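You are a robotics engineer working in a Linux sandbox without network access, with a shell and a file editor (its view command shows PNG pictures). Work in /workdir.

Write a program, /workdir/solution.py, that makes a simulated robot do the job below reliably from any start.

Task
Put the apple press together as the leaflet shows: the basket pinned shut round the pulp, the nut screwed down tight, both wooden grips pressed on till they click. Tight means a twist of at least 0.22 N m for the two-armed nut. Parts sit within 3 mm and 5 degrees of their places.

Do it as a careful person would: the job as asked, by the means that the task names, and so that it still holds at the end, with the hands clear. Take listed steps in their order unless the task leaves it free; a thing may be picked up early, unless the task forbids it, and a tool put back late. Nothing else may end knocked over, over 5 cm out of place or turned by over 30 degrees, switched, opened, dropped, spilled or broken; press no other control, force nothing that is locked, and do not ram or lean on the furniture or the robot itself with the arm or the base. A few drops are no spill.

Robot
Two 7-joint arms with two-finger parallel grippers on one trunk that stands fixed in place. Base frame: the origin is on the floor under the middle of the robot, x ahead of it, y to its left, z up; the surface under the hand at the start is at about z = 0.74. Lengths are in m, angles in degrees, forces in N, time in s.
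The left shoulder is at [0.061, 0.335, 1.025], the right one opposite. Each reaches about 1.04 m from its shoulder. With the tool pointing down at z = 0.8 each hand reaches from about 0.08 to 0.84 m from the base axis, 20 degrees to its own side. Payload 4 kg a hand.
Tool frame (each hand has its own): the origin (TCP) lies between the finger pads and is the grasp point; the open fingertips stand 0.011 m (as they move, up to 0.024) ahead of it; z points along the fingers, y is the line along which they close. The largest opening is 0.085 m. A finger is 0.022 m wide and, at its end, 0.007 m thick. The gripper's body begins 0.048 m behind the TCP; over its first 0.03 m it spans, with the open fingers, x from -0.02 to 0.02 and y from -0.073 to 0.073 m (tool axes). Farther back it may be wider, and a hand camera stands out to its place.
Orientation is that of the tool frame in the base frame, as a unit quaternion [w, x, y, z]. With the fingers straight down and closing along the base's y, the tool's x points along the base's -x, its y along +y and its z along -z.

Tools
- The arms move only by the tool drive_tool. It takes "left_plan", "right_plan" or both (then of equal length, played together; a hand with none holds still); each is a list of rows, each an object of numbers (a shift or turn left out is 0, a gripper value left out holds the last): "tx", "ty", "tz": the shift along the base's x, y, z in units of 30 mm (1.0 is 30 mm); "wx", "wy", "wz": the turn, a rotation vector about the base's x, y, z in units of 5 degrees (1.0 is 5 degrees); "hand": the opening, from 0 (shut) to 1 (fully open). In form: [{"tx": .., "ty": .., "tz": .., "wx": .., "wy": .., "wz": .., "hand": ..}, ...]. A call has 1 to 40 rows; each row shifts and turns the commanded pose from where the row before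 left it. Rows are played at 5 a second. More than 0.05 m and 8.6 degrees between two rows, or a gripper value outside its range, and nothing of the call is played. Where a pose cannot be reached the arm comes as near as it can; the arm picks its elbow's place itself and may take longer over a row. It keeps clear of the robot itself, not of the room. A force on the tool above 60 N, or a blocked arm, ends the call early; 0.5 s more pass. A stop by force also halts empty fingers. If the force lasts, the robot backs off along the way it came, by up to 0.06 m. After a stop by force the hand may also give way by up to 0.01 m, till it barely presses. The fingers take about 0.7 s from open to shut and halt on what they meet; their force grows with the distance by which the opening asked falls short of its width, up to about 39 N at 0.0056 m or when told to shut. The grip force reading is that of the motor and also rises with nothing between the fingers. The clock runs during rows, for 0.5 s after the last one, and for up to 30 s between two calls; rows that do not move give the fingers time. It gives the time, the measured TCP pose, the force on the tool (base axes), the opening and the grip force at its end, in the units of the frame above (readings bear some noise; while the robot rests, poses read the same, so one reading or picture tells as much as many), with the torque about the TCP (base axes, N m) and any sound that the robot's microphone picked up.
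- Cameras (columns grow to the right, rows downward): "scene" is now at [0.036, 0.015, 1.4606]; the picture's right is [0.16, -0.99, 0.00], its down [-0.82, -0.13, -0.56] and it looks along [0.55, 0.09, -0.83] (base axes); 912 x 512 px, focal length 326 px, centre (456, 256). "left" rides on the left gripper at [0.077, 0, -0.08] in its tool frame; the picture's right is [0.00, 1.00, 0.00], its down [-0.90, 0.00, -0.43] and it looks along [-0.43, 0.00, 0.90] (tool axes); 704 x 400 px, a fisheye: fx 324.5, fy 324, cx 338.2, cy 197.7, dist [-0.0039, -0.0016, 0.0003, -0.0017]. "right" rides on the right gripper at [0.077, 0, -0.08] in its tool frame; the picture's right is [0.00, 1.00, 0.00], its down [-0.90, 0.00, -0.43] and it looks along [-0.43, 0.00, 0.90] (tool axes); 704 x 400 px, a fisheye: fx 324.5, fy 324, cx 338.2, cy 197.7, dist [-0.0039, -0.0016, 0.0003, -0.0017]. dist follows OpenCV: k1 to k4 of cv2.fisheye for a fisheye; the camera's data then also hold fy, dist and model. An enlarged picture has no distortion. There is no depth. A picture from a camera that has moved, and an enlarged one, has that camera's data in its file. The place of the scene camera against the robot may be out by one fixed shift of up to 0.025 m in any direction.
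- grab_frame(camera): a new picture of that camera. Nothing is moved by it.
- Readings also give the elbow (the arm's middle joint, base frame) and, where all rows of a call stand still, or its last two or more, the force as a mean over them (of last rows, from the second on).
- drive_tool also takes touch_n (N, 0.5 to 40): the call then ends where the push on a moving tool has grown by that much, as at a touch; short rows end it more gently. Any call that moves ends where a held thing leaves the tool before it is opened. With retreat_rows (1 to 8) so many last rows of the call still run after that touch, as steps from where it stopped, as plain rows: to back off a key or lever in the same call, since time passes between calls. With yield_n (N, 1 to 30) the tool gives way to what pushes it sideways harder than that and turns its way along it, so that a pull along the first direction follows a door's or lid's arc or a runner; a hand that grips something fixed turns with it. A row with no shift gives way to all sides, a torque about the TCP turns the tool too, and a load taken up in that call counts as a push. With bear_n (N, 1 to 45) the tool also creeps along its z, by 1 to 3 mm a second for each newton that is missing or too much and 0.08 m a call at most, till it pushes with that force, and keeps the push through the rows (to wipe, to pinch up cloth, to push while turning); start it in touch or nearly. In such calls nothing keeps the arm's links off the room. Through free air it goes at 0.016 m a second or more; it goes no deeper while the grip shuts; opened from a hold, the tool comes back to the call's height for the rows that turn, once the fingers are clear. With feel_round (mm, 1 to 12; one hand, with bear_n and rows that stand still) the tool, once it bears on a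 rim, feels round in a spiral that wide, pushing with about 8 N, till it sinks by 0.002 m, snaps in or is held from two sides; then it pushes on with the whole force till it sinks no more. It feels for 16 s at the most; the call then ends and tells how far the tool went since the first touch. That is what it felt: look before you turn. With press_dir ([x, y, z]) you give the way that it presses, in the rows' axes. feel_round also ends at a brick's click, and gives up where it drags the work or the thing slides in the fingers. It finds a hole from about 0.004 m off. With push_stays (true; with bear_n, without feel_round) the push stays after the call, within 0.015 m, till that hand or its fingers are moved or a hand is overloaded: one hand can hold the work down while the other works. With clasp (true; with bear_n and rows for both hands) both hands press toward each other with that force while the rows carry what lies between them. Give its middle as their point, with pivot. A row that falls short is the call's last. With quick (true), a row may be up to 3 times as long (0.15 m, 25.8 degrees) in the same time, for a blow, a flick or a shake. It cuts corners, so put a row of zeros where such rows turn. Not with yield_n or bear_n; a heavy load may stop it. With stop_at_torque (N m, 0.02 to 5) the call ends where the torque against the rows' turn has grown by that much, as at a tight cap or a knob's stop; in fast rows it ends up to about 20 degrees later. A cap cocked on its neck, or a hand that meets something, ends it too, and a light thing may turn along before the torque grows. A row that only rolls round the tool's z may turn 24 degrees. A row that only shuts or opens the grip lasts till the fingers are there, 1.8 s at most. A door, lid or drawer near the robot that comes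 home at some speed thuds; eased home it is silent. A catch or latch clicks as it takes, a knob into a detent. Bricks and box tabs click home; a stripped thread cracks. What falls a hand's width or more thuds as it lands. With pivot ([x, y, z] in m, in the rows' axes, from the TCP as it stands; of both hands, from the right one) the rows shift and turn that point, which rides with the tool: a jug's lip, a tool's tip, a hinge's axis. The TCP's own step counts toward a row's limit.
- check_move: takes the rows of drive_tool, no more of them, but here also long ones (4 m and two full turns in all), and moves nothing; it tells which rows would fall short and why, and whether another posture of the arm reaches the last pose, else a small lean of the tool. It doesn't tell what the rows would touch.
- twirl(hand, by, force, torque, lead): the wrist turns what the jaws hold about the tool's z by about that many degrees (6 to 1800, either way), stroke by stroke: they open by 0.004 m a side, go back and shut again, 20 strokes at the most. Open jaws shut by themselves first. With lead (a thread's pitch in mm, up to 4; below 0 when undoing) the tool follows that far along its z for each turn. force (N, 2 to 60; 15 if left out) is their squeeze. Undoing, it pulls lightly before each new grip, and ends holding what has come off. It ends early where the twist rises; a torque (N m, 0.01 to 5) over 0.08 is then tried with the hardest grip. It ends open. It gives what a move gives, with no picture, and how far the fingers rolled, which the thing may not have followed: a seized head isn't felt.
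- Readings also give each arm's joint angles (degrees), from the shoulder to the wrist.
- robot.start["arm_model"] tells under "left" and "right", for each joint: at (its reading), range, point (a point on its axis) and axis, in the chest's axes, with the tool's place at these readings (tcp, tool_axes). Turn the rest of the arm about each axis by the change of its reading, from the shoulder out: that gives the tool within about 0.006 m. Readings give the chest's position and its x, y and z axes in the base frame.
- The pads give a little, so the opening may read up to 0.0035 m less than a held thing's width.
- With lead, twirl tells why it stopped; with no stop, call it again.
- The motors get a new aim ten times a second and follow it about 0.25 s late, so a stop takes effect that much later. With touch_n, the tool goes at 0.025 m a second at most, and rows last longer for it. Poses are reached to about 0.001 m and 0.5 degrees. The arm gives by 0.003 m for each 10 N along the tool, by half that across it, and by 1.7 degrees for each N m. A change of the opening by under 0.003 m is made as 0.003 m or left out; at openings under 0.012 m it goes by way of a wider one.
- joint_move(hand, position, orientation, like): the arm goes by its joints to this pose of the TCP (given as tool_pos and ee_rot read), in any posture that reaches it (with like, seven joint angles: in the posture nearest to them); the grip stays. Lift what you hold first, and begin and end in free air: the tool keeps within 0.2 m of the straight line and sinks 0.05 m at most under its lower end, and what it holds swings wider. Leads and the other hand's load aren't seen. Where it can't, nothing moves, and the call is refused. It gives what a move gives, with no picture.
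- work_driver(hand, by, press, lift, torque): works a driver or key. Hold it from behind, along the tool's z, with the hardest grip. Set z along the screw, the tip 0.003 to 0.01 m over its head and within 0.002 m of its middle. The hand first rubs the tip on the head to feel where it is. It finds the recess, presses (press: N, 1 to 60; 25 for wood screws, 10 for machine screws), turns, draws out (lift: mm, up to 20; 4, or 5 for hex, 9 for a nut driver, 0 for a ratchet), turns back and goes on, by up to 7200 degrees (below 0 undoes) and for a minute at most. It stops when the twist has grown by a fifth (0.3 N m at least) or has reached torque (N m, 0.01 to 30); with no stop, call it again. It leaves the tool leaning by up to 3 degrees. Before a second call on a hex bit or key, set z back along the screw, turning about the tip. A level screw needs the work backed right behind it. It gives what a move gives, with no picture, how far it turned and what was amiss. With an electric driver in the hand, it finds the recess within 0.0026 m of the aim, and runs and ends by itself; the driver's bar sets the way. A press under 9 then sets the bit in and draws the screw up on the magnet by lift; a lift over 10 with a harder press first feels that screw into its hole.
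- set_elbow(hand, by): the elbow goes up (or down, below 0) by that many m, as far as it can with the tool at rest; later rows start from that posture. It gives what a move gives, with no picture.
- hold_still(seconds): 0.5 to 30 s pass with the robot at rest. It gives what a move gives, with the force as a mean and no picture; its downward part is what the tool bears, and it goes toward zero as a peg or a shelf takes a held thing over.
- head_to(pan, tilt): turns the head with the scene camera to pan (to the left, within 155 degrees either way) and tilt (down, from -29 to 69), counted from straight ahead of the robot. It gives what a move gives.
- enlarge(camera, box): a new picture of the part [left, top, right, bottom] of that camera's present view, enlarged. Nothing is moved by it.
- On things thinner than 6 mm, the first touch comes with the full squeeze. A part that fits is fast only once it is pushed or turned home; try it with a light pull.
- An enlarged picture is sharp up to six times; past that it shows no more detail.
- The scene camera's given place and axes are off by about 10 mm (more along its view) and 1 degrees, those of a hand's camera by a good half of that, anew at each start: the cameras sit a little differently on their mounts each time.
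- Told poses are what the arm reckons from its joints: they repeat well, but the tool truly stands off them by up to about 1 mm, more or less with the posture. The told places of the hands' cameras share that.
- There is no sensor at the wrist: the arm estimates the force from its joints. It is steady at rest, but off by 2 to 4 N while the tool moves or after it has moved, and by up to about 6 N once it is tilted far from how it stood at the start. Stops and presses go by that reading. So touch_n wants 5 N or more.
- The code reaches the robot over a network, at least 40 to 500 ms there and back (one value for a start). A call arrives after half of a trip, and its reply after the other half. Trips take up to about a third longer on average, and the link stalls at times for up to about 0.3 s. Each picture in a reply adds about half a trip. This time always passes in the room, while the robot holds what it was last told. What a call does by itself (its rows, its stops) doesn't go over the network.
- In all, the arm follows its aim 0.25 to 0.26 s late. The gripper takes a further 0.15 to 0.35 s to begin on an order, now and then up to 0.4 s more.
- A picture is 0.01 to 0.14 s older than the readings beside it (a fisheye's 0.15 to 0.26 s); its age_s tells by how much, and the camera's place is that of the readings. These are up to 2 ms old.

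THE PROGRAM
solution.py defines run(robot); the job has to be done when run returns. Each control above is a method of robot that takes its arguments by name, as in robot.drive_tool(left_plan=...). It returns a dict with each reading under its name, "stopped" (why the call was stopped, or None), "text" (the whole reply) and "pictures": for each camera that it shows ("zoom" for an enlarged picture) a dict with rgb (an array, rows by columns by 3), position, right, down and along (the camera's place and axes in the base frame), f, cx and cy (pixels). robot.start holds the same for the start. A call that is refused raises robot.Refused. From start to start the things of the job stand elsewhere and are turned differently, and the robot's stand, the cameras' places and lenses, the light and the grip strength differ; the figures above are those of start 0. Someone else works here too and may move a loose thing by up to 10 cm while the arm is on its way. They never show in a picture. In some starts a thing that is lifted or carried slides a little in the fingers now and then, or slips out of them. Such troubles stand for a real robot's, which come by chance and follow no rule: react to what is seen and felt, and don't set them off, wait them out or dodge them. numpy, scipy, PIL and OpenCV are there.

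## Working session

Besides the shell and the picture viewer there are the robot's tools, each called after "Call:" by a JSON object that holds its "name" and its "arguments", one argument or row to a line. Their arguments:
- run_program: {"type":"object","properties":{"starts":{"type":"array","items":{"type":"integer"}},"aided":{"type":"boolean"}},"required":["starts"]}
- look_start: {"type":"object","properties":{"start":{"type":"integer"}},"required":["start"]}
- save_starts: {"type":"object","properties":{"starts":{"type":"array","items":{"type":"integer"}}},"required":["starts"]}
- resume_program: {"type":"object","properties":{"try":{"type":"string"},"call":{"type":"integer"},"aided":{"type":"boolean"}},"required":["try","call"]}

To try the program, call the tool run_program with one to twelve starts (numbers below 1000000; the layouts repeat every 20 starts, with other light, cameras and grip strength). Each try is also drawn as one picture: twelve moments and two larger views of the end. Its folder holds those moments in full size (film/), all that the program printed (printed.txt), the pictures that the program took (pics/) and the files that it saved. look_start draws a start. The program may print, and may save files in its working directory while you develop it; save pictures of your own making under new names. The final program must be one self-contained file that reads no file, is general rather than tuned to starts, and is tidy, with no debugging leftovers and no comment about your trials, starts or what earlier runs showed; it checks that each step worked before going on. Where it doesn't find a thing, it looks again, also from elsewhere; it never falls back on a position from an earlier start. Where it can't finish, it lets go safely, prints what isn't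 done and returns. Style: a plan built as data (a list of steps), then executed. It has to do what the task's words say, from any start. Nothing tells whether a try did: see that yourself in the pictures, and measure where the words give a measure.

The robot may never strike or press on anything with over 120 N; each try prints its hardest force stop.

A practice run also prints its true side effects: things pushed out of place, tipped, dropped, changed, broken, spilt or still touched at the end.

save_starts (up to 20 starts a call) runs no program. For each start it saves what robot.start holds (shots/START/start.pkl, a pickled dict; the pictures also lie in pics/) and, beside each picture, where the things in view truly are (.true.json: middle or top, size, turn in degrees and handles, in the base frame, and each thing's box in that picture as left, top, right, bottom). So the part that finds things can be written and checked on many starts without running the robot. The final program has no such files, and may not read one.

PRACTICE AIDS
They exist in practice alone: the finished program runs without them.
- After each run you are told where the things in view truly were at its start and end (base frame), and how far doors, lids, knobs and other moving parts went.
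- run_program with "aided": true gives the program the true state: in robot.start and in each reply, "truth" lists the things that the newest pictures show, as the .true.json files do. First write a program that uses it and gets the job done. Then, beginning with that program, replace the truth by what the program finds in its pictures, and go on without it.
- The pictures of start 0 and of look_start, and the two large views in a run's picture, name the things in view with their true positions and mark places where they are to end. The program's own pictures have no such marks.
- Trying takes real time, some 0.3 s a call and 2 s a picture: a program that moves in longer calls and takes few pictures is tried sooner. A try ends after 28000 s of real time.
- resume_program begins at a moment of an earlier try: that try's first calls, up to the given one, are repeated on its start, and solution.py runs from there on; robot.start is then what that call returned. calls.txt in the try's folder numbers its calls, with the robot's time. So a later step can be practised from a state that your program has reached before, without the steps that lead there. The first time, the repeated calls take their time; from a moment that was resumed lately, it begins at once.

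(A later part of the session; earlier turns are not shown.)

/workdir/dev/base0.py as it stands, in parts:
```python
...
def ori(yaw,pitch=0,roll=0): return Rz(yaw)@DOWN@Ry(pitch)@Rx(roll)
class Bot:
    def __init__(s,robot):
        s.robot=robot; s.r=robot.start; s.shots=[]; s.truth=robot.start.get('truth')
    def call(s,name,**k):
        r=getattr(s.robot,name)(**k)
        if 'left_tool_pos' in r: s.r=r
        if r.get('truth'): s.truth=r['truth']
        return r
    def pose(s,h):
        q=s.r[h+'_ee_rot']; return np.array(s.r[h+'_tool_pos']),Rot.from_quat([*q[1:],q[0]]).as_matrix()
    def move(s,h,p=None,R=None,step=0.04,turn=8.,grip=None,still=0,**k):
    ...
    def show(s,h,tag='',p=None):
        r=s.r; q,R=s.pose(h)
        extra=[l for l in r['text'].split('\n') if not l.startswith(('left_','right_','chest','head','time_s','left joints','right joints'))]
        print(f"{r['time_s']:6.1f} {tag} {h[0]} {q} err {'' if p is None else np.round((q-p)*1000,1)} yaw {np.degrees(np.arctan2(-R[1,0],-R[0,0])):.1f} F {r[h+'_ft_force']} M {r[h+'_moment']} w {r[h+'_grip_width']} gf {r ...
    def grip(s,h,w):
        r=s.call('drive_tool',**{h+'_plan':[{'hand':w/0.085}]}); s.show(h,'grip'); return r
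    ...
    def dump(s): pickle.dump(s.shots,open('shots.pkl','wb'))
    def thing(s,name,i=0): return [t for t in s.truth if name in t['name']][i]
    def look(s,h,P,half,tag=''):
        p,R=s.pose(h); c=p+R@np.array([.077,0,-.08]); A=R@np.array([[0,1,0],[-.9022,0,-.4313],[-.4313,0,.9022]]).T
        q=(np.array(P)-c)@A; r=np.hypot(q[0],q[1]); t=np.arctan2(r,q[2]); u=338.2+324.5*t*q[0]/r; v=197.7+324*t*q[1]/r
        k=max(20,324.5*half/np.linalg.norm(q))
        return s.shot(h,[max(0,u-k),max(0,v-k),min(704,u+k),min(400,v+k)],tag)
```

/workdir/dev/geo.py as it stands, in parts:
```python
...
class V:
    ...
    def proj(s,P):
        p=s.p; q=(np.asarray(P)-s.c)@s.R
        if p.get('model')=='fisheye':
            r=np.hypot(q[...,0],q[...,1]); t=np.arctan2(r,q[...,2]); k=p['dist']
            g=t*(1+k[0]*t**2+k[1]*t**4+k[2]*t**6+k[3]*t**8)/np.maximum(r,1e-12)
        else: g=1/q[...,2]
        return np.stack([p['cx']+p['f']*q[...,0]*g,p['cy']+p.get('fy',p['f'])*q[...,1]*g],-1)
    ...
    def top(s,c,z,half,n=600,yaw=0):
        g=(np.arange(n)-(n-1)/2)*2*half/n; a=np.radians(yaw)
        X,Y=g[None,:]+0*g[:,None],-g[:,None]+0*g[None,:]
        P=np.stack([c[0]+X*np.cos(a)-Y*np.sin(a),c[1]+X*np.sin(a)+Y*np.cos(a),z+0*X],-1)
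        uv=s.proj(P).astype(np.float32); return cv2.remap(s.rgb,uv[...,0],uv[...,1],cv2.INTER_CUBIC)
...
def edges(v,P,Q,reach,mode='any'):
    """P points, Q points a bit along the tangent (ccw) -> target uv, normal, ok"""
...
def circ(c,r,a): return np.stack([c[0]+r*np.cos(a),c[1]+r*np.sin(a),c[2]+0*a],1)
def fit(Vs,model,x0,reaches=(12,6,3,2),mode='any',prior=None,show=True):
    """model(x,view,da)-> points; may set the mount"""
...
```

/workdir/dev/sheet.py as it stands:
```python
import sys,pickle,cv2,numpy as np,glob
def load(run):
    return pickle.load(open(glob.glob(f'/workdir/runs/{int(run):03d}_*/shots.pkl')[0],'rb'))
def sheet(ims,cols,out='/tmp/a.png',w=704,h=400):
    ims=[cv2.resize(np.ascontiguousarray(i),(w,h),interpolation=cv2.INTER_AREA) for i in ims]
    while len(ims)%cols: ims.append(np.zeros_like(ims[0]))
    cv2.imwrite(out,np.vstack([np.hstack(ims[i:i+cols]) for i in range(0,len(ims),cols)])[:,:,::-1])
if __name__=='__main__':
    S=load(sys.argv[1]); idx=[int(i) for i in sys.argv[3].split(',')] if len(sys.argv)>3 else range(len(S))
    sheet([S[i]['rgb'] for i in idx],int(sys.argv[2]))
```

View /tmp/a.png

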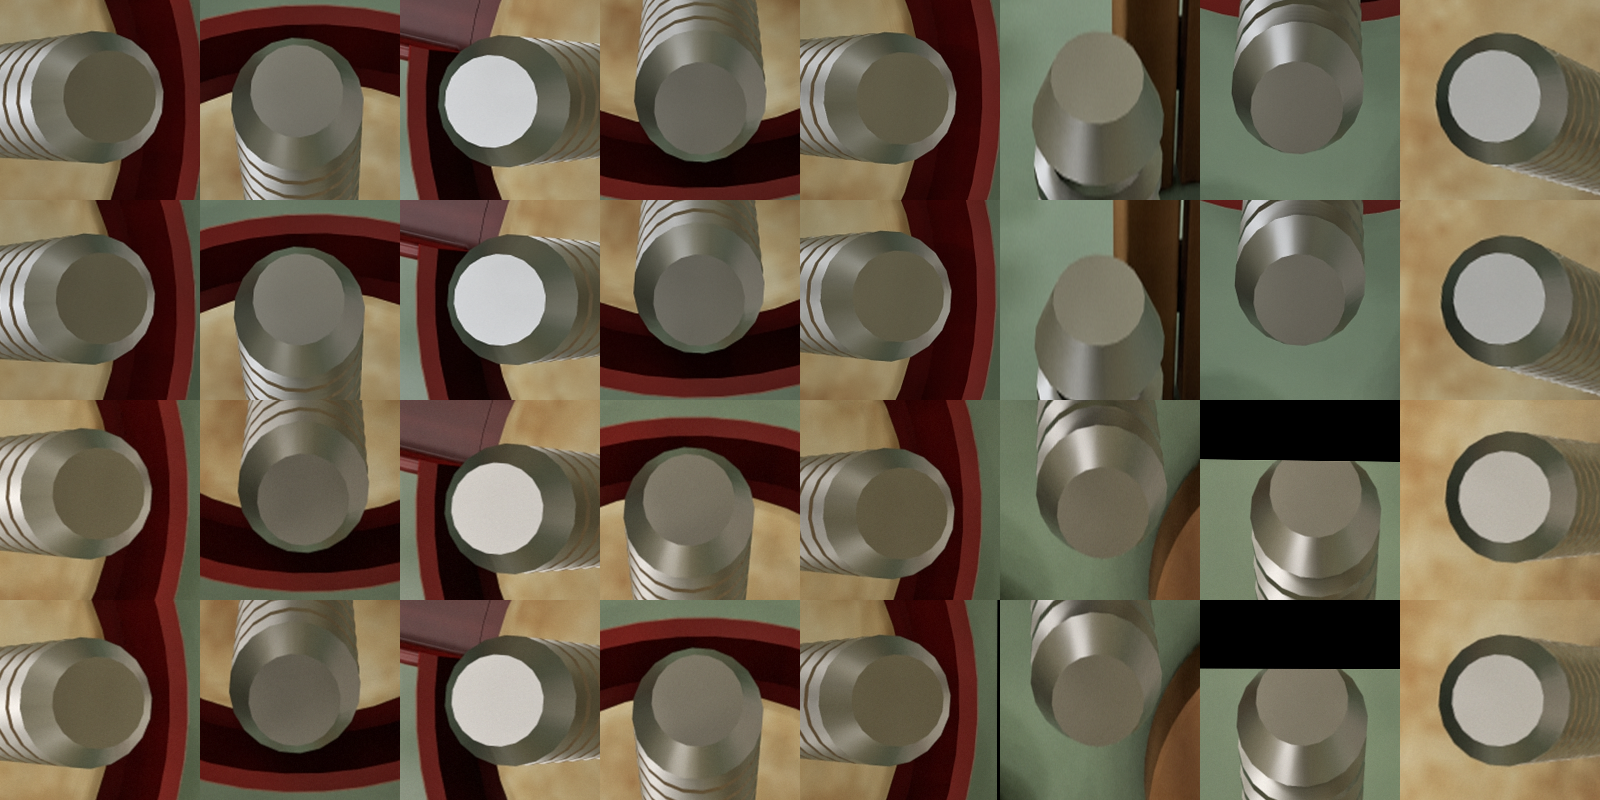

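```bash
cd /workdir/dev; rm -f /tmp/a.png; cat > t.py <<'E'
from geo import *
from scipy.ndimage import maximum_filter
S=load(4); A=np.linspace(0,2*np.pi,90,endpoint=False); dL=np.load('d0L.npy'); dR=np.load('d0R.npy')
def views(tag): return [V(p,dL if p['cam']=='left' else dR) for p in S if p['tag']==tag]
def rz(Vs,c,rs,zs,A=A,n=8):
    E=np.zeros((len(zs),len(rs)))
    for v in Vs:
        sm=cv2.GaussianBlur(v.rgb.astype(np.float32),(0,0),.8)
        for i,z in enumerate(zs):
            P=np.stack([c[0]+rs[None]*np.cos(A)[:,None],c[1]+rs[None]*np.sin(A)[:,None],z+0*rs[None]*A[:,None]],-1)
            uv=v.proj(P).astype(np.float32); pr=cv2.remap(sm,uv[...,0],uv[...,1],cv2.INTER_LINEAR)
            E[i]+=np.sqrt(np.linalg.norm(np.gradient(pr,axis=1),axis=2)).mean(0)
    pk=np.argwhere((E==maximum_filter(E,(9,7)))); pk=sorted(pk,key=lambda k:-E[tuple(k)])[:n]
    print('  ',' '.join(f'(r{rs[j]*1e3:.1f} h{(zs[i]-.74)*1e3:.1f} e{E[i,j]/len(Vs):.1f})' for i,j in pk))
for tag,c,r,z,R,H in [('disc',[.608,-.074],.0525,.753,.058,.04),('spacer',[.406,-.069],.025,.754,.03,.02),('washer',[.383,-.198],.018,.748,.022,.012),('nut',[.326,-.141],.015,.762,.018,.03),('grip',[.477,-.251],.008,.782,.014,.046),('pin',[.452,.5],.0055,.798,.01,.062)]:
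    Vs=views(tag); print(tag)
    x=fit(Vs,lambda x,v,da:circ(x,x[3],A+da),[*c,z,r],reaches=(12,6,3,2))
    rz(Vs,x,np.arange(.002,R,.0001),np.arange(.736,.74+H,.00025))
    if tag=='nut':
        for s in (1,-1):
            y=fit(Vs,lambda x,v,da:circ(x,x[3],A+da),[x[0]+s*.054*np.cos(np.radians(-93)),x[1]+s*.054*np.sin(np.radians(-93)),.78,.0025],reaches=(6,3,2)); print(np.linalg.norm(y[:2]-x[:2]))
            rz(Vs,y,np.arange(.001,.011,.0001),np.arange(.736,.785,.00025))
print('pan'); rz(views('panL'),[.5277,.1114],np.arange(.04,.097,.0002),np.arange(.755,.84,.0005),n=10)
ims=[]
for tag,c,yaw in (('black',[.586,.346],-56),('red',[.391,.338],71)):
    Vs=views(tag); ims+=[Vs[k].top(c,.825,.1,500,yaw) for k in (0,3,5)]
sheet(ims,3,w=500,h=500)
E
python3 t.py 2>&1 | tail -40
```

```text
disc
n 284 med 0.67 [607.6142 -74.4455 754.7295  53.7729]
   (r9.2 h33.5 e2.9) (r53.8 h15.0 e2.1) (r54.5 h13.0 e2.0) (r20.0 h34.0 e1.8) (r6.0 h24.2 e1.2) (r19.8 h13.0 e1.1) (r2.0 h14.7 e1.1) (r2.5 h15.7 e1.1)
spacer
n 241 med 0.47 [405.9421 -69.0849 756.1845  25.0272]
   (r10.6 h17.2 e3.3) (r25.0 h16.2 e3.2) (r24.1 h17.2 e2.9) (r9.0 h15.5 e2.5) (r9.1 h13.0 e2.1) (r9.5 h14.2 e2.1) (r27.3 h11.5 e1.7) (r26.5 h8.7 e1.7)
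washer
n 210 med 0.34 [ 383.0637 -197.9229  749.6304   18.632 ]
   (r18.7 h9.5 e3.8) (r10.4 h9.5 e3.7) (r8.5 h4.0 e2.4) (r8.9 h5.0 e2.4) (r9.0 h8.0 e2.3) (r9.5 h11.5 e2.3) (r8.0 h5.0 e2.2) (r10.4 h5.0 e2.2)
nut
n 273 med 0.51 [ 325.2712 -141.7061  764.9633   15.4289]
   (r9.4 h25.7 e2.6) (r15.4 h25.5 e2.4) (r17.1 h9.5 e1.4) (r6.6 h16.0 e1.4) (r8.2 h4.5 e1.4) (r16.4 h7.5 e1.4) (r16.2 h11.7 e1.4) (r8.5 h1.7 e1.3)
n 248 med 0.51 [ 323.1979 -194.4243  781.3129    2.699 ]
0.05275900370743439
   (r4.0 h39.5 e2.7) (r9.0 h20.5 e2.4) (r2.8 h41.5 e2.1) (r1.2 h35.2 e1.8) (r2.9 h38.0 e1.8) (r3.5 h31.5 e1.8) (r3.6 h33.0 e1.7) (r3.2 h27.5 e1.6)
n 213 med 0.88 [327.8504 -88.4043 780.0765   3.1745]
0.05336414998405488
   (r2.6 h41.0 e2.4) (r3.2 h39.7 e2.3) (r3.8 h36.2 e1.9) (r8.8 h20.2 e1.9) (r2.4 h32.5 e1.7) (r2.9 h34.2 e1.7) (r1.3 h24.0 e1.6) (r1.2 h29.7 e1.6)
grip
n 242 med 0.37 [ 477.1646 -250.9474  783.4629    9.0191]
   (r9.0 h43.5 e2.8) (r11.9 h38.0 e2.3) (r12.2 h32.7 e2.0) (r9.2 h38.5 e1.7) (r10.0 h2.2 e1.7) (r11.5 h27.7 e1.5) (r12.1 h24.7 e1.4) (r9.8 h22.2 e1.3)
pin
n 233 med 0.30 [451.4924 499.0947 798.7957   5.49  ]
   (r5.5 h58.7 e4.0) (r7.5 h56.7 e3.2) (r7.5 h37.0 e2.1) (r2.0 h46.5 e1.9) (r5.1 h52.0 e1.5) (r5.8 h33.0 e1.5) (r2.8 h53.7 e1.4) (r9.0 h60.2 e1.4)
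pan
   (r53.4 h83.0 e3.7) (r87.0 h44.0 e3.4) (r92.0 h43.0 e3.3) (r53.8 h40.0 e2.1) (r86.6 h52.5 e2.1) (r92.6 h33.5 e2.0) (r54.2 h64.0 e1.8) (r87.8 h15.5 e1.5) (r53.2 h95.5 e1.5) (r85.2 h30.0 e1.5)
```

View /tmp/a.png

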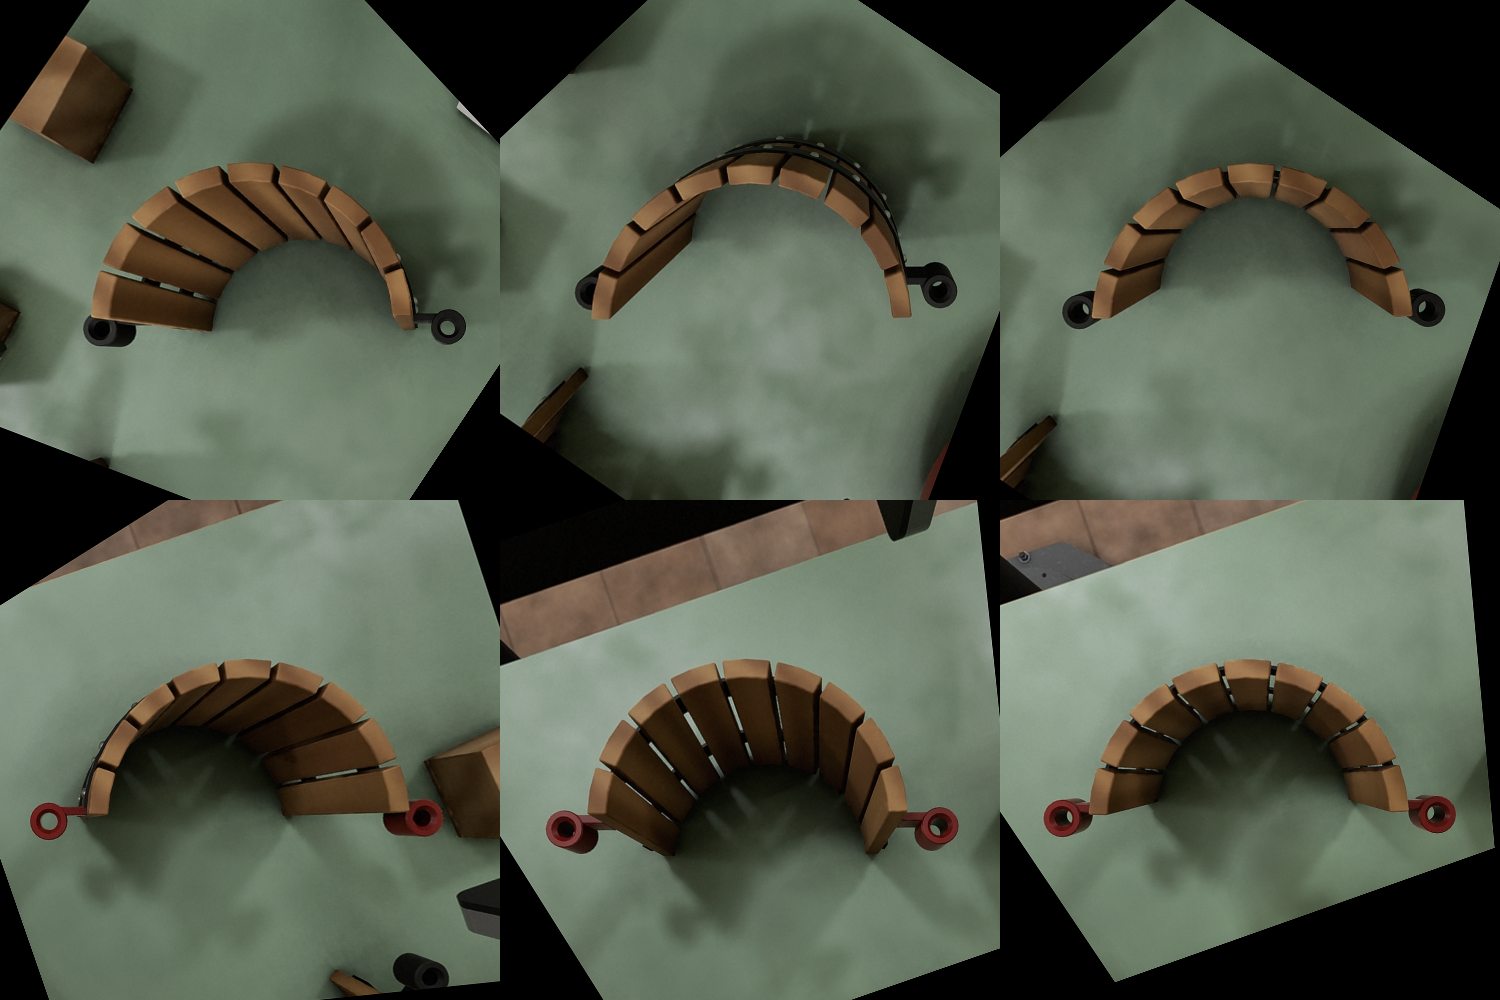

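```bash
cd /workdir/dev; rm -f /tmp/a.png; sed -i '/^for tag,c,r,z/,$d' t.py; cp t.py meas.py; cat >> t.py <<'E'
for tag,c,yaw in (('black',[.586,.346],-56),('red',[.391,.338],71)):
    Vs=views(tag); a=np.radians(yaw); e=np.array([np.cos(a),np.sin(a)]); n=np.array([-e[1],e[0]]); c=np.array(c)-.028*n
    B=a+np.linspace(.05,np.pi-.05,90)
    x=fit(Vs,lambda x,v,da:circ(x,x[3],B+da),[*c,.825,.064],reaches=(6,3,2),mode='sil')
    rz(Vs,x,np.arange(.05,.07,.0002),np.arange(.736,.83,.0005),A=B)
    for s in (1,-1):
        best=None
        for z in np.arange(.785,.82,.004):
          try: y=fit(Vs,lambda x,v,da:circ(x,x[3],A+da),[*(x[:2]+s*.08*e),z,.008],reaches=(5,3,2),show=False)
          except Exception: continue
          k=sum(edges(v,circ(y,y[3],A),circ(y,y[3],A+1e-3),1)[2].sum() for v in Vs)
          if best is None or k>best[0]: best=(k,y)
        y=best[1]; print(best[0],(y[:2]-x[:2])@e*1000,(y[:2]-x[:2])@n*1000)
        rz(Vs,y,np.arange(.002,.011,.0001),np.arange(.765,.825,.00025))
Vs=views('panL'); ims=[Vs[k].top([.5277,.1114],z,.125,500,-103) for k,z in ((0,.770),(2,.770),(5,.770))]
for im in ims:
    for r in (.0565,.064,.07): cv2.circle(im,(250,250),int(r*2000),(0,255,255),1)
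sheet(ims,3,w=500,h=500)
E
python3 t.py 2>&1 | tail -40
```

```text
n 278 med 0.37 [562.2684 328.9082 825.9654  63.829 ]
   (r63.6 h86.5 e3.3) (r56.2 h86.0 e3.2) (r64.2 h61.0 e2.1) (r66.0 h71.0 e2.0) (r65.4 h58.5 e2.0) (r56.2 h2.0 e1.9) (r64.0 h29.5 e1.9) (r65.8 h32.0 e1.9)
395 79.95461843540929 0.5422266790610557
   (r8.0 h59.0 e3.0) (r3.7 h58.0 e1.9) (r8.0 h46.7 e1.6) (r3.5 h47.2 e1.6) (r5.4 h63.2 e1.5) (r5.3 h59.7 e1.5) (r4.1 h64.7 e1.4) (r2.0 h51.5 e1.4)
400 -80.35255800742735 -0.6326480154823072
   (r7.8 h58.7 e2.8) (r2.3 h50.7 e2.3) (r5.0 h59.5 e2.0) (r7.9 h45.2 e2.0) (r3.7 h57.0 e1.9) (r5.9 h64.5 e1.7) (r6.2 h38.2 e1.6) (r5.0 h41.2 e1.6)
n 325 med 0.35 [417.3354 328.2585 825.4331  64.1709]
   (r56.6 h86.0 e3.9) (r64.2 h85.5 e3.5) (r64.4 h74.0 e2.5) (r65.6 h72.5 e2.5) (r64.6 h53.5 e2.1) (r66.2 h44.5 e2.1) (r65.4 h58.5 e2.1) (r63.6 h58.0 e2.0)
482 80.07616979077785 1.1202523977020098
   (r8.0 h73.2 e3.0) (r3.8 h72.0 e2.7) (r2.1 h65.2 e2.3) (r5.3 h74.0 e2.0) (r7.9 h60.0 e1.9) (r6.0 h78.2 e1.7) (r6.6 h77.0 e1.7) (r4.9 h56.5 e1.6)
445 -80.11317999209218 -0.4496307360074893
   (r7.9 h73.5 e3.3) (r3.7 h72.2 e2.8) (r5.3 h74.0 e2.3) (r8.4 h61.5 e2.3) (r8.3 h65.0 e2.2) (r6.1 h76.5 e1.9) (r3.8 h76.2 e1.9) (r3.6 h80.0 e1.9)
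```

View /tmp/a.png

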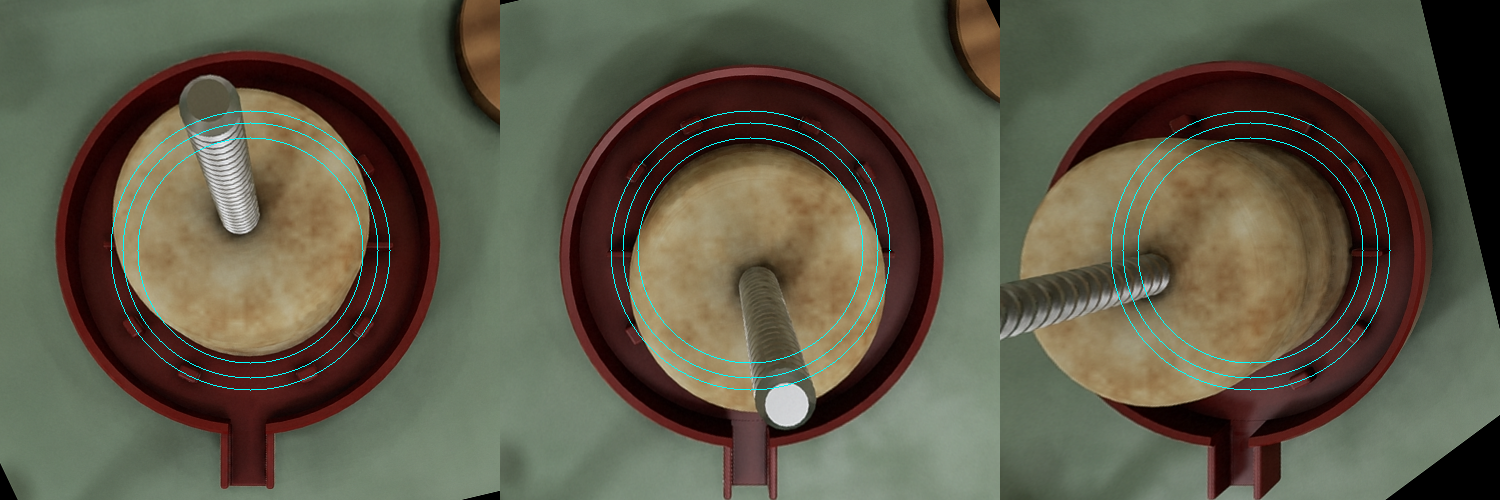

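```bash
cd /workdir/dev; python3 - <<'E'
s=open('base0.py').read()
s=s.replace('        print(f"{r[\'time_s\']','        log(f"{r[\'time_s\']')
s=s.replace('class Bot:','def log(*a):\n    with open("log.txt","a") as f: print(*a,file=f)\nclass Bot:')
s=s.replace(" j {r[h+'_joint angles']}"," j7 {r[h+'_joint angles'][6]}")
s+='''    def exact(s,h,p,R=None,**k):
        s.move(h,p,R,**k)
        for _ in range(2):
            if np.linalg.norm(s.pose(h)[0]-p)<.0004: break
            s.move(h,p,R)
    def see(s,h,P,half,names):
        s.look(h,P,half)
        for t in s.truth:
            if names in t['name']: log('   T',t['name'],t['centre'],t['yaw'],t['tilt'],t['foot_top_z'])
'''
open('base0.py','w').write(s)
E
cat > e1.py <<'E'
def u(a): return np.array([np.cos(np.radians(a)),np.sin(np.radians(a)),0])
Z=np.array([0,0,1.])
def tip(w): return .024-(.0572-np.sqrt(.0575**2-(w/2-.0058)**2))
def flat(t): return np.array([*t['centre'][:2],0])
def run(robot):
    b=Bot(robot); T0=b.truth
    pan=b.thing('pan'); back=pan['yaw']+90; C=flat(pan)+.0131*u(back)
    b.move('right',[0.45,-0.3,1.08],ori(-90))
    for name,side in (('black',0),('red',180)):
        t=[t for t in T0 if name in t['name']][0]; n=t['yaw']+90; c=flat(t)-.028*u(n)
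        R=ori(n+90-side,25); g=c+.0602*u(n)+Z*(.825-.010)-R[:,2]*tip(.0075)
        b.move('left',g*[1,1,0]+Z*1.0,R,grip=.03); b.move('left',g+Z*.04,R); b.exact('left',g,R,step=.015); b.grip('left',0)
        b.move('left',g+Z*.14,R,step=.02); b.see('left',c+Z*.9,.13,name)
        R2=ori(back+90,25); g2=C+.0602*u(back+side)+Z*(.825-.010)-R2[:,2]*tip(.0075)
        b.move('left',g2+Z*.14+[0,.12,0]+.015*u(back+side),R2,step=.03); b.move('left',g2+Z*.14+.015*u(back+side),R2,step=.03); b.exact('left',g2+Z*.1,R2);
        b.move('left',g2+Z*.045,R2,step=.005,touch_n=8); b.exact('left',g2+Z*.045,R2); b.see('left',C+Z*.83,.13,name)
        b.move('left',g2+Z*.02,R2,step=.002,touch_n=6); b.see('left',C+Z*.83,.13,name)
        b.grip('left',.025); b.move('left',b.pose('left')[0]+Z*.13); b.see('left',C+Z*.83,.13,name)
    for t,side in zip([t for t in T0 if 'brass' in t['name']],(90,-90)):
        R=ori(180); g=flat(t)+Z*(.798-.015+tip(.015))
        b.move('left',g*[1,1,0]+Z*1.0,R,grip=.04); b.move('left',g+Z*.04,R); b.exact('left',g,R,step=.015); b.grip('left',0)
        b.move('left',g+Z*.045,R,step=.01); b.move('left',g*[1,1,0]+Z*1.02,R); b.see('left',g*[1,1,0]+Z*.99,.04,'brass')
        R=ori(back+180+side); g=C+.08*u(back+side)+Z*(.77+.073+.022-.015+tip(.015))
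        b.move('left',g*[1,1,0]+Z*1.02,R); b.exact('left',g+Z*.038,R); b.see('left',g-Z*.02,.04,'brass')
        b.move('left',g-Z*.005,R,step=.002,touch_n=6); b.see('left',g-Z*.03,.04,'brass')
        b.grip('left',.035); b.move('left',g*[1,1,0]+Z*1.02)
    b.move('left',[.4,.45,1.05],ori(150))
    zb=.824
    for name,i,h,w,depth,pitch in (('disc',0,.032,.04,.011,25),('spacer',0,.015,.05,.012,0),('spacer',1,.015,.05,.012,0),('washer',0,.008,.038,.0065,0)):
        t=[t for t in T0 if name in t['name']][i]; R=ori(-90,pitch); off=Z*(h-depth)-R[:,2]*tip(w); g=flat(t)+Z*.74+off
        b.move('right',g*[1,1,0]+Z*1.0,R,grip=w+.02); b.move('right',g+Z*.04,R); b.exact('right',g,R,step=.015); b.grip('right',0)
        b.move('right',g*[1,1,0]+Z*1.0,R,step=.03); b.move('right',C+off+Z*.96,R); b.exact('right',C+off+Z*.927,R); b.see('right',C+Z*.93,.06,name)
        b.move('right',C+off+Z*(zb-.006),R,step=.004,touch_n=6); b.see('right',C+Z*zb,.06,name); 
        b.grip('right',w+.012); b.move('right',C+off+Z*.98); b.see('right',C+Z*zb,.1,name); zb+=h
    t=[t for t in T0 if 'nut' in t['name']][0]; R=ori(t['yaw']-180); off=Z*(.024-.016+tip(.031)); g=flat(t)+Z*.74+off
    b.move('right',g*[1,1,0]+Z*1.0,ori(-180),grip=.05); b.move('right',g*[1,1,0]+Z*1.0,ori(t['yaw'])); R=ori(t['yaw']);b.move('right',g+Z*.04,R); b.exact('right',g,R,step=.015); b.grip('right',0)
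    b.move('right',g*[1,1,0]+Z*1.0,R,step=.03); R=ori(-30); b.move('right',C+off+Z*.96,R); b.exact('right',C+off+Z*.927,R); b.see('right',C+Z*.93,.07,'nut')
    b.move('right',C+off+Z*.9,R,step=.002,touch_n=6); b.see('right',C+Z*.93,.07,'nut')
    b.dump()
E
cat base0.py e1.py > ../solution.py; cat > lg.sh <<'E'
cat /workdir/runs/$(printf %03d $1)_*/log.txt
E
```

```text
(no output)
```

Call:
{"name": "run_program", "arguments": {
  "starts": [0],
  "aided": true
}}

```text
start 0: the program ran to its end; ended at 229 s after 163 calls; force stops 0; side effects: press nut is still touched; picture: runs/005_start0/film.png
truly, at the start (base frame, m): iron press pan middle [0.515, 0.115, 0.83], turned -103.0 degrees; basket half with black eyes middle [0.586, 0.346, 0.783], turned -56.0 degrees; basket half with red eyes middle [0.391, 0.338, 0.783], turned 71.0 degrees; pressing disc middle [0.608, -0.074, 0.756], turned -81.0 degrees; thick steel washer middle [0.383, -0.198, 0.744], turned -112.0 degrees; brass-headed pin middle [0.452, 0.5, 0.771], turned -84.0 degrees; dark spacer block middle [0.406, -0.069, 0.747], turned -63.0 degrees; brass-headed pin middle [0.598, 0.518, 0.771], turned -84.0 degrees; dark spacer block middle [0.491, -0.094, 0.747], turned -72.0 degrees; two-armed nut middle [0.326, -0.141, 0.76], turned -93.0 degrees; wooden grip middle [0.477, -0.251, 0.761], turned -78.0 degrees; wooden grip middle [0.674, -0.283, 0.761], turned -125.0 degrees
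truly, at the end (base frame, m): iron press pan middle [0.479, 0.019, 0.83], turned -83.0 degrees; basket half with black eyes middle [0.655, 0.079, 0.776], turned 6.0 degrees; basket half with red eyes middle [0.414, 0.125, 0.776], turned 28.0 degrees; pressing disc middle [0.542, 0.154, 0.756], turned -55.0 degrees; thick steel washer middle [0.527, 0.111, 0.787], turned -114.0 degrees; brass-headed pin middle [0.602, 0.268, 0.747], turned -33.0 degrees; dark spacer block middle [0.421, -0.074, 0.747], turned -73.0 degrees; brass-headed pin middle [0.516, 0.078, 0.782], turned 61.0 degrees; dark spacer block middle [0.534, 0.13, 0.775], turned 55.0 degrees; two-armed nut middle [0.528, 0.11, 0.92], turned -30.0 degrees; wooden grip middle [0.477, -0.251, 0.761], turned -78.0 degrees; wooden grip middle [0.674, -0.283, 0.761], turned -125.0 degrees; leaflet middle [0.799, 0.113, 0.873], turned -95.0 degrees; pin holder middle [0.452, 0.5, 0.758], turned -84.0 degrees; pin holder middle [0.598, 0.518, 0.758], turned -84.0 degrees
```

```bash
cd /workdir/dev; sh lg.sh 5 | grep -E "grip|  T|stop [^N]" | sed 's/ j7 [-0-9.]*//; s/stop None//' | cut -c1-260
```

```text
  12.1 grip l [0.6067 0.3722 0.8373] err  yaw 124.0 F [0.7, -1.1, -0.5] M [0.03, 0.03, 0.05] w 0.0092 gf 38.8  []
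   T basket half with black eyes [0.585, 0.347, 0.923] -58.0 1 [0.88, 0.966]
  21.3 move l [0.5887 0.1072 0.9287] err [-0.  -1.3 46.7] yaw 76.9 F [-0.5, -1.4, -1.0] M [0.05, 0.3, -0.1] w 0.0092 gf 39.0 stop stopped in row 4 (left hand): the force on the tool changed by as much as was asked; the commanded pose now lies on the row's line
  22.6 move l [0.5911 0.1109 0.8825] err [2.4 2.4 0.5] yaw 77.6 F [0.8, -0.5, -0.3] M [0.14, 0.17, 0.09] w 0.0 gf 28.0 stop stopped in row 2 (left hand): the held thing left the tool; the commanded pose is now the measured one ['stopped in row 2 (left hand): t
   T basket half with black eyes [0.621, 0.079, 0.793] -34.0 123 [0.726, 0.86]
   T basket half with black eyes [0.621, 0.079, 0.793] -34.0 123 [0.726, 0.86]
  28.8 grip l [0.5889 0.1091 0.8578] err  yaw 76.9 F [0.3, -0.4, -2.3] M [-0.05, 0.12, 0.07] w 0.0248 gf 0.2  []
   T basket half with black eyes [0.622, 0.079, 0.793] -31.0 122 [0.726, 0.859]
  38.0 grip l [0.364  0.3588 0.8375] err  yaw 71.0 F [1.4, 0.2, -2.5] M [-0.11, 0.4, 0.08] w 0.0092 gf 39.2  []
   T basket half with red eyes [0.391, 0.339, 0.923] 75.0 1 [0.879, 0.966]
  47.1 move l [0.4714 0.1349 0.926 ] err [-0.  -0.7 44. ] yaw 76.8 F [0.0, -0.6, -3.4] M [0.01, 0.02, 0.06] w 0.0092 gf 38.5 stop stopped in row 5 (left hand): the force on the tool changed by as much as was asked; the commanded pose now lies on the row's line
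   T basket half with red eyes [0.495, 0.094, 0.838] 82.0 43 [0.746, 0.929]
  51.2 move l [0.4721 0.1384 0.8793] err [ 0.7  2.8 22.3] yaw 77.1 F [-1.1, 0.4, -2.1] M [0.08, -0.02, 0.13] w 0.0092 gf 38.6 stop stopped in row 5 (left hand): the force on the tool changed by as much as was asked; the commanded pose now lies on the row's lin
   T basket half with red eyes [0.494, 0.096, 0.834] 82.0 44 [0.741, 0.927]
  52.5 grip l [0.4726 0.1384 0.8794] err  yaw 77.0 F [-0.5, -1.0, -1.4] M [0.12, 0.01, 0.15] w 0.0252 gf 0.0  []
   T basket half with red eyes [0.413, 0.119, 0.776] 21.0 90 [0.722, 0.829]
  64.1 grip l [0.4522 0.4988 0.8067] err  yaw -180.0 F [1.1, -1.8, -1.1] M [0.28, 0.24, 0.01] w 0.0148 gf 38.8  []
   T brass-headed pin [0.453, 0.5, 0.984] -84.0 0 [0.956, 1.011]
   T brass-headed pin [0.598, 0.518, 0.771] -84.0 0 [0.744, 0.798]
   T brass-headed pin [0.546, 0.189, 0.877] -7.0 1 [0.85, 0.904]
   T brass-headed pin [0.598, 0.518, 0.771] -84.0 0 [0.744, 0.798]
   T brass-headed pin [0.546, 0.189, 0.833] -7.0 1 [0.806, 0.86]
   T brass-headed pin [0.598, 0.518, 0.771] -84.0 0 [0.744, 0.798]
  79.6 grip l [0.5458 0.1906 0.8687] err  yaw -103.1 F [0.2, -0.5, -0.8] M [0.11, 0.04, -0.06] w 0.0352 gf 0.0  []
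  91.1 grip l [0.5977 0.5176 0.8083] err  yaw -179.8 F [1.6, -0.3, 1.3] M [0.07, 0.31, 0.05] w 0.0148 gf 38.9  []
   T brass-headed pin [0.602, 0.268, 0.747] -33.0 90 [0.74, 0.755]
   T brass-headed pin [0.598, 0.519, 0.982] -85.0 1 [0.955, 1.009]
   T brass-headed pin [0.602, 0.268, 0.747] -33.0 90 [0.74, 0.755]
   T brass-headed pin [0.51, 0.034, 0.876] 173.0 0 [0.848, 0.903]
 103.5 move l [0.5101 0.0342 0.8942] err [ 0.3  0.1 24.9] yaw 77.1 F [-0.2, -2.1, -0.2] M [0.35, 0.1, 0.03] w 0.0148 gf 38.8 stop stopped in row 13 (left hand): the force on the tool changed by as much as was asked; the commanded pose now lies on the row's lin
   T brass-headed pin [0.602, 0.268, 0.747] -33.0 90 [0.74, 0.755]
   T brass-headed pin [0.51, 0.034, 0.857] 173.0 1 [0.83, 0.884]
 104.8 grip l [0.5101 0.0342 0.8942] err  yaw 77.1 F [-0.3, -2.2, -0.6] M [0.34, 0.11, 0.04] w 0.0356 gf 0.2  []
 119.0 grip r [ 0.6087 -0.0839  0.782 ] err  yaw -89.6 F [0.4, -2.4, 0.6] M [0.28, 0.13, 0.16] w 0.0396 gf 38.6  []
   T pressing disc [0.528, 0.108, 0.941] -89.0 24 [0.903, 0.979]
   T pressing disc [0.528, 0.108, 0.832] -89.0 24 [0.795, 0.87]
 132.9 grip r [0.5277 0.1027 0.8596] err  yaw -89.8 F [-1.2, -1.4, -2.1] M [0.31, -0.13, 0.2] w 0.0524 gf 0.0  []
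   T pressing disc [0.537, 0.137, 0.788] -89.0 46 [0.731, 0.845]
 146.6 grip r [ 0.4109 -0.0648  0.7742] err  yaw -89.1 F [5.7, -1.3, 22.7] M [0.08, -0.23, 0.29] w 0.0376 gf 20.8  []
   T dark spacer block [0.421, -0.074, 0.747] -73.0 0 [0.74, 0.755]
   T dark spacer block [0.491, -0.094, 0.747] -72.0 0 [0.74, 0.755]
   T dark spacer block [0.421, -0.074, 0.747] -73.0 0 [0.74, 0.755]
   T dark spacer block [0.491, -0.094, 0.747] -72.0 0 [0.74, 0.755]
 158.9 grip r [0.5279 0.1117 0.8737] err  yaw -89.8 F [-0.7, -1.7, -0.7] M [0.02, -0.14, 0.15] w 0.0628 gf 0.4  []
   T dark spacer block [0.421, -0.074, 0.747] -73.0 0 [0.74, 0.755]
   T dark spacer block [0.491, -0.094, 0.747] -72.0 0 [0.74, 0.755]
 168.9 grip r [ 0.4911 -0.0937  0.7637] err  yaw -89.8 F [-1.5, -9.9, 0.8] M [1.13, -0.11, -0.25] w 0.0488 gf 37.5  []
   T dark spacer block [0.421, -0.074, 0.747] -73.0 0 [0.74, 0.755]
   T dark spacer block [0.528, 0.113, 0.933] -67.0 48 [0.905, 0.961]
   T dark spacer block [0.421, -0.074, 0.747] -73.0 0 [0.74, 0.755]
   T dark spacer block [0.528, 0.113, 0.87] -67.0 48 [0.841, 0.898]
 182.4 grip r [0.5276 0.1122 0.8888] err  yaw -89.9 F [-1.2, -3.1, -0.7] M [0.43, -0.12, 0.03] w 0.0624 gf 0.1  []
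   T dark spacer block [0.421, -0.074, 0.747] -73.0 0 [0.74, 0.755]
   T dark spacer block [0.535, 0.128, 0.775] 52.0 142 [0.75, 0.8]
 192.8 grip r [ 0.3836 -0.1976  0.7652] err  yaw -89.8 F [0.4, -1.6, -1.1] M [0.0, 0.03, -0.06] w 0.0376 gf 39.0  []
   T thick steel washer [0.528, 0.113, 0.929] -112.0 0 [0.925, 0.933]
   T thick steel washer [0.528, 0.112, 0.882] -112.0 1 [0.878, 0.886]
 205.6 grip r [0.5275 0.1117 0.9036] err  yaw -89.8 F [0.6, -0.6, 0.5] M [0.12, 0.08, 0.29] w 0.0508 gf 0.0  ['heard: thud']
   T thick steel washer [0.527, 0.111, 0.787] -114.0 10 [0.779, 0.794]
 217.8 grip r [ 0.3254 -0.141   0.7711] err  yaw -92.9 F [-1.0, -2.4, -1.3] M [0.27, 0.01, 0.09] w 0.0304 gf 38.4  []
   T two-armed nut [0.527, 0.112, 0.947] -30.0 0 [0.927, 0.967]
   T two-armed nut [0.528, 0.11, 0.92] -30.0 1 [0.899, 0.941]
```

```bash
cd /workdir/dev; rm -f /tmp/a.png; python3 -c "
from geo import *
S=load(5); print(len(S))
F=sorted(glob.glob('../runs/005_start0/film/*.png'));print([f[-10:] for f in F])
sheet([S[i]['rgb'] for i in (0,4,5,14)]+[cv2.imread(F[i])[40:340,300:600,::-1] for i in (1,2,3,6)],4,w=380,h=380)"; sh lg.sh 5 | sed -n '1,14p' | cut -c1-150
```

```text
28
['/00_0s.png', '01_17s.png', '02_35s.png', '03_47s.png', '04_64s.png', '05_84s.png', '6_104s.png', '7_124s.png', '8_147s.png', '9_166s.png', '0_198s.png', '1_229s.png']
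   3.0 move r [ 0.4497 -0.3005  1.0805] err [-0.3 -0.5  0.5] yaw -90.0 F [-0.4, -2.9, -0.6] M [0.38, -0.04, 0.05] w 0.0852 gf 0.0 j7 67.9 stop None []
   6.7 move l [0.6082 0.3736 1.0005] err [1.2 1.1 0.5] yaw 124.5 F [1.0, -3.0, -1.4] M [0.37, 0.21, 0.14] w 0.0304 gf 0.0 j7 85.8 stop None []
   8.1 move l [0.6063 0.371  0.8767] err [-0.7 -1.5 -0.3] yaw 123.4 F [1.7, -0.4, -0.9] M [-0.02, 0.42, -0.05] w 0.0304 gf 0.0 j7 97.1 stop None []
   9.2 move l [0.6062 0.3728 0.8367] err [-0.8  0.3 -0.3] yaw 124.0 F [-0.2, -1.8, -0.9] M [0.2, 0.07, 0.11] w 0.0304 gf 0.0 j7 100.2 stop None []
  10.0 move l [0.6078 0.3727 0.8367] err [ 0.8  0.2 -0.3] yaw 124.1 F [-0.3, -0.9, -1.2] M [0.06, 0.13, 0.06] w 0.0304 gf 0.1 j7 100.0 stop None []
  10.7 move l [0.6067 0.3721 0.8372] err [-0.3 -0.4  0.2] yaw 124.0 F [0.1, -0.6, -0.5] M [-0.08, 0.11, 0.01] w 0.0304 gf 0.1 j7 100.1 stop None []
  12.1 grip l [0.6067 0.3722 0.8373] err  yaw 124.0 F [0.7, -1.1, -0.5] M [0.03, 0.03, 0.05] w 0.0092 gf 38.8 j7 100.1 stop None []
  14.0 move l [0.6068 0.3719 0.9772] err [-0.2 -0.6  0.2] yaw 124.0 F [0.3, -2.8, -2.5] M [0.47, 0.08, 0.2] w 0.0092 gf 38.7 j7 88.0 stop None []
   T basket half with black eyes [0.585, 0.347, 0.923] -58.0 1 [0.88, 0.966]
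  15.9 move l [0.6029 0.2258 0.9774] err [-0.4  0.7  0.4] yaw 76.9 F [1.5, -0.7, -3.6] M [0.11, 0.26, 0.0] w 0.0092 gf 38.9 j7 108.3 stop None []
  17.4 move l [0.6028 0.1092 0.9835] err [-0.5  4.1  6.5] yaw 76.6 F [0.2, 6.4, 9.0] M [0.39, 1.19, -0.73] w 0.0116 gf 38.6 j7 96.3 stop None []
  18.4 move l [0.5906 0.1101 0.9369] err [ 1.9  1.6 -0.1] yaw 76.9 F [-0.9, 7.5, 8.2] M [0.11, 1.0, -0.9] w 0.0152 gf 39.0 j7 100.9 stop None []
  19.1 move l [0.5866 0.1021 0.93  ] err [-2.1 -6.4 -7. ] yaw 77.1 F [-1.4, 0.0, -1.7] M [0.16, 0.3, -0.14] w 0.0092 gf 38.7 j7 99.9 stop None []
  19.9 move l [0.588  0.1076 0.9369] err [-0.7 -0.9 -0.1] yaw 77.2 F [-2.3, -0.8, -3.3] M [-0.12, 0.21, -0.09] w 0.0092 gf 39.2 j7 99.9 stop None []
```

View /tmp/a.png

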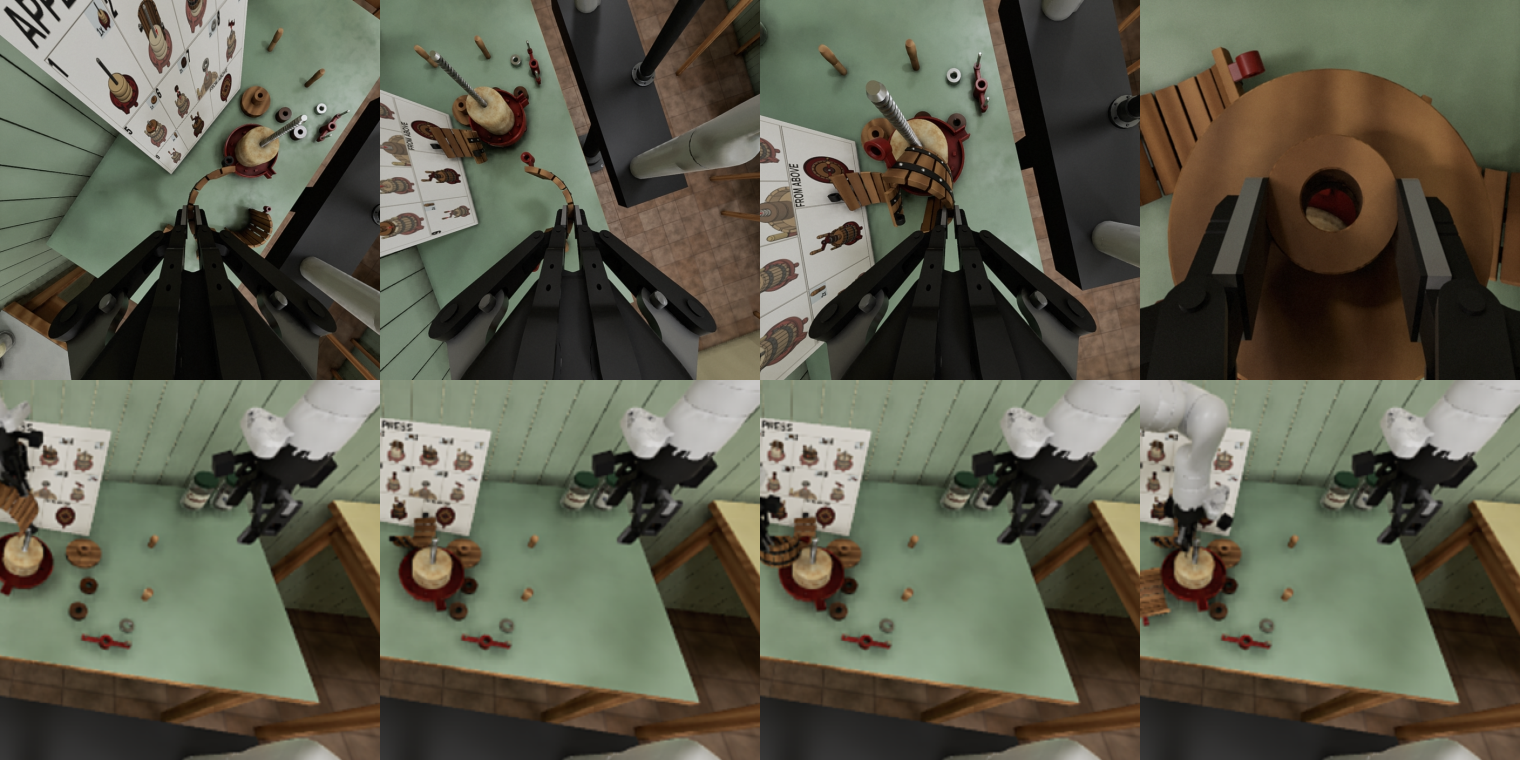

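```bash
cd /workdir/dev; cat > e2.py <<'E'
def run(robot):
    b=Bot(robot); h='left'
    def e(c): return np.round((b.pose(h)[0]-c)*1000,1)
    c=b.pose(h)[0].copy()
    def d(v,n=1,still=0,**k):
        nonlocal c
        v=np.array(v,float); c=c+v
        b.call('drive_tool',left_plan=[dict(tx=float(v[0]/n/.03),ty=float(v[1]/n/.03),tz=float(v[2]/n/.03))]*n+[{'tx':0.}]*still,**k); log(v*1000,n,still,e(c),b.r['left_ft_force'],b.r['time_s'])
    for v,n in (([0.1,0,-.1],4),([0,.1,0],3),([0,0,-.05],2),([-.05,-.08,0],5),([0,0,-.03],10)):
        d(v,n); d([0,0,0]); d([0,0,0],5)
        for s in ([.0005,0,0],[.0005,0,0],[-.0005,0,0],[0,.0005,0],[0,-.001,0]): d(s)
E
cat base0.py e2.py > ../solution.py
```

```text
(no output)
```

Call:
{"name": "run_program", "arguments": {
  "starts": [0],
  "aided": true
}}

```text
start 0: the program ran to its end; ended at 38 s after 40 calls; force stops 0; side effects: none; picture: runs/006_start0/film.png
truly, at the start (base frame, m): iron press pan middle [0.515, 0.115, 0.83], turned -103.0 degrees; basket half with black eyes middle [0.586, 0.346, 0.783], turned -56.0 degrees; basket half with red eyes middle [0.391, 0.338, 0.783], turned 71.0 degrees; pressing disc middle [0.608, -0.074, 0.756], turned -81.0 degrees; thick steel washer middle [0.383, -0.198, 0.744], turned -112.0 degrees; brass-headed pin middle [0.452, 0.5, 0.771], turned -84.0 degrees; dark spacer block middle [0.406, -0.069, 0.747], turned -63.0 degrees; brass-headed pin middle [0.598, 0.518, 0.771], turned -84.0 degrees; dark spacer block middle [0.491, -0.094, 0.747], turned -72.0 degrees; two-armed nut middle [0.326, -0.141, 0.76], turned -93.0 degrees; wooden grip middle [0.477, -0.251, 0.761], turned -78.0 degrees; wooden grip middle [0.674, -0.283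, 0.761], turned -125.0 degrees
truly, at the end (base frame, m): iron press pan middle [0.515, 0.115, 0.83], turned -103.0 degrees; basket half with black eyes middle [0.586, 0.346, 0.783], turned -56.0 degrees; basket half with red eyes middle [0.391, 0.338, 0.783], turned 71.0 degrees; pressing disc middle [0.608, -0.074, 0.756], turned -81.0 degrees; thick steel washer middle [0.383, -0.198, 0.744], turned -112.0 degrees; brass-headed pin middle [0.452, 0.5, 0.771], turned -84.0 degrees; dark spacer block middle [0.406, -0.069, 0.747], turned -63.0 degrees; brass-headed pin middle [0.598, 0.518, 0.771], turned -84.0 degrees; dark spacer block middle [0.491, -0.094, 0.747], turned -72.0 degrees; two-armed nut middle [0.326, -0.141, 0.76], turned -93.0 degrees; wooden grip middle [0.477, -0.251, 0.761], turned -78.0 degrees; wooden grip middle [0.674, -0.283, 0.761], turned -125.0 degrees; leaflet middle [0.798, 0.113, 0.873], turned -95.0 degrees; pin holder middle [0.452, 0.5, 0.758], turned -84.0 degrees; pin holder middle [0.598, 0.518, 0.758], turned -84.0 degrees
```

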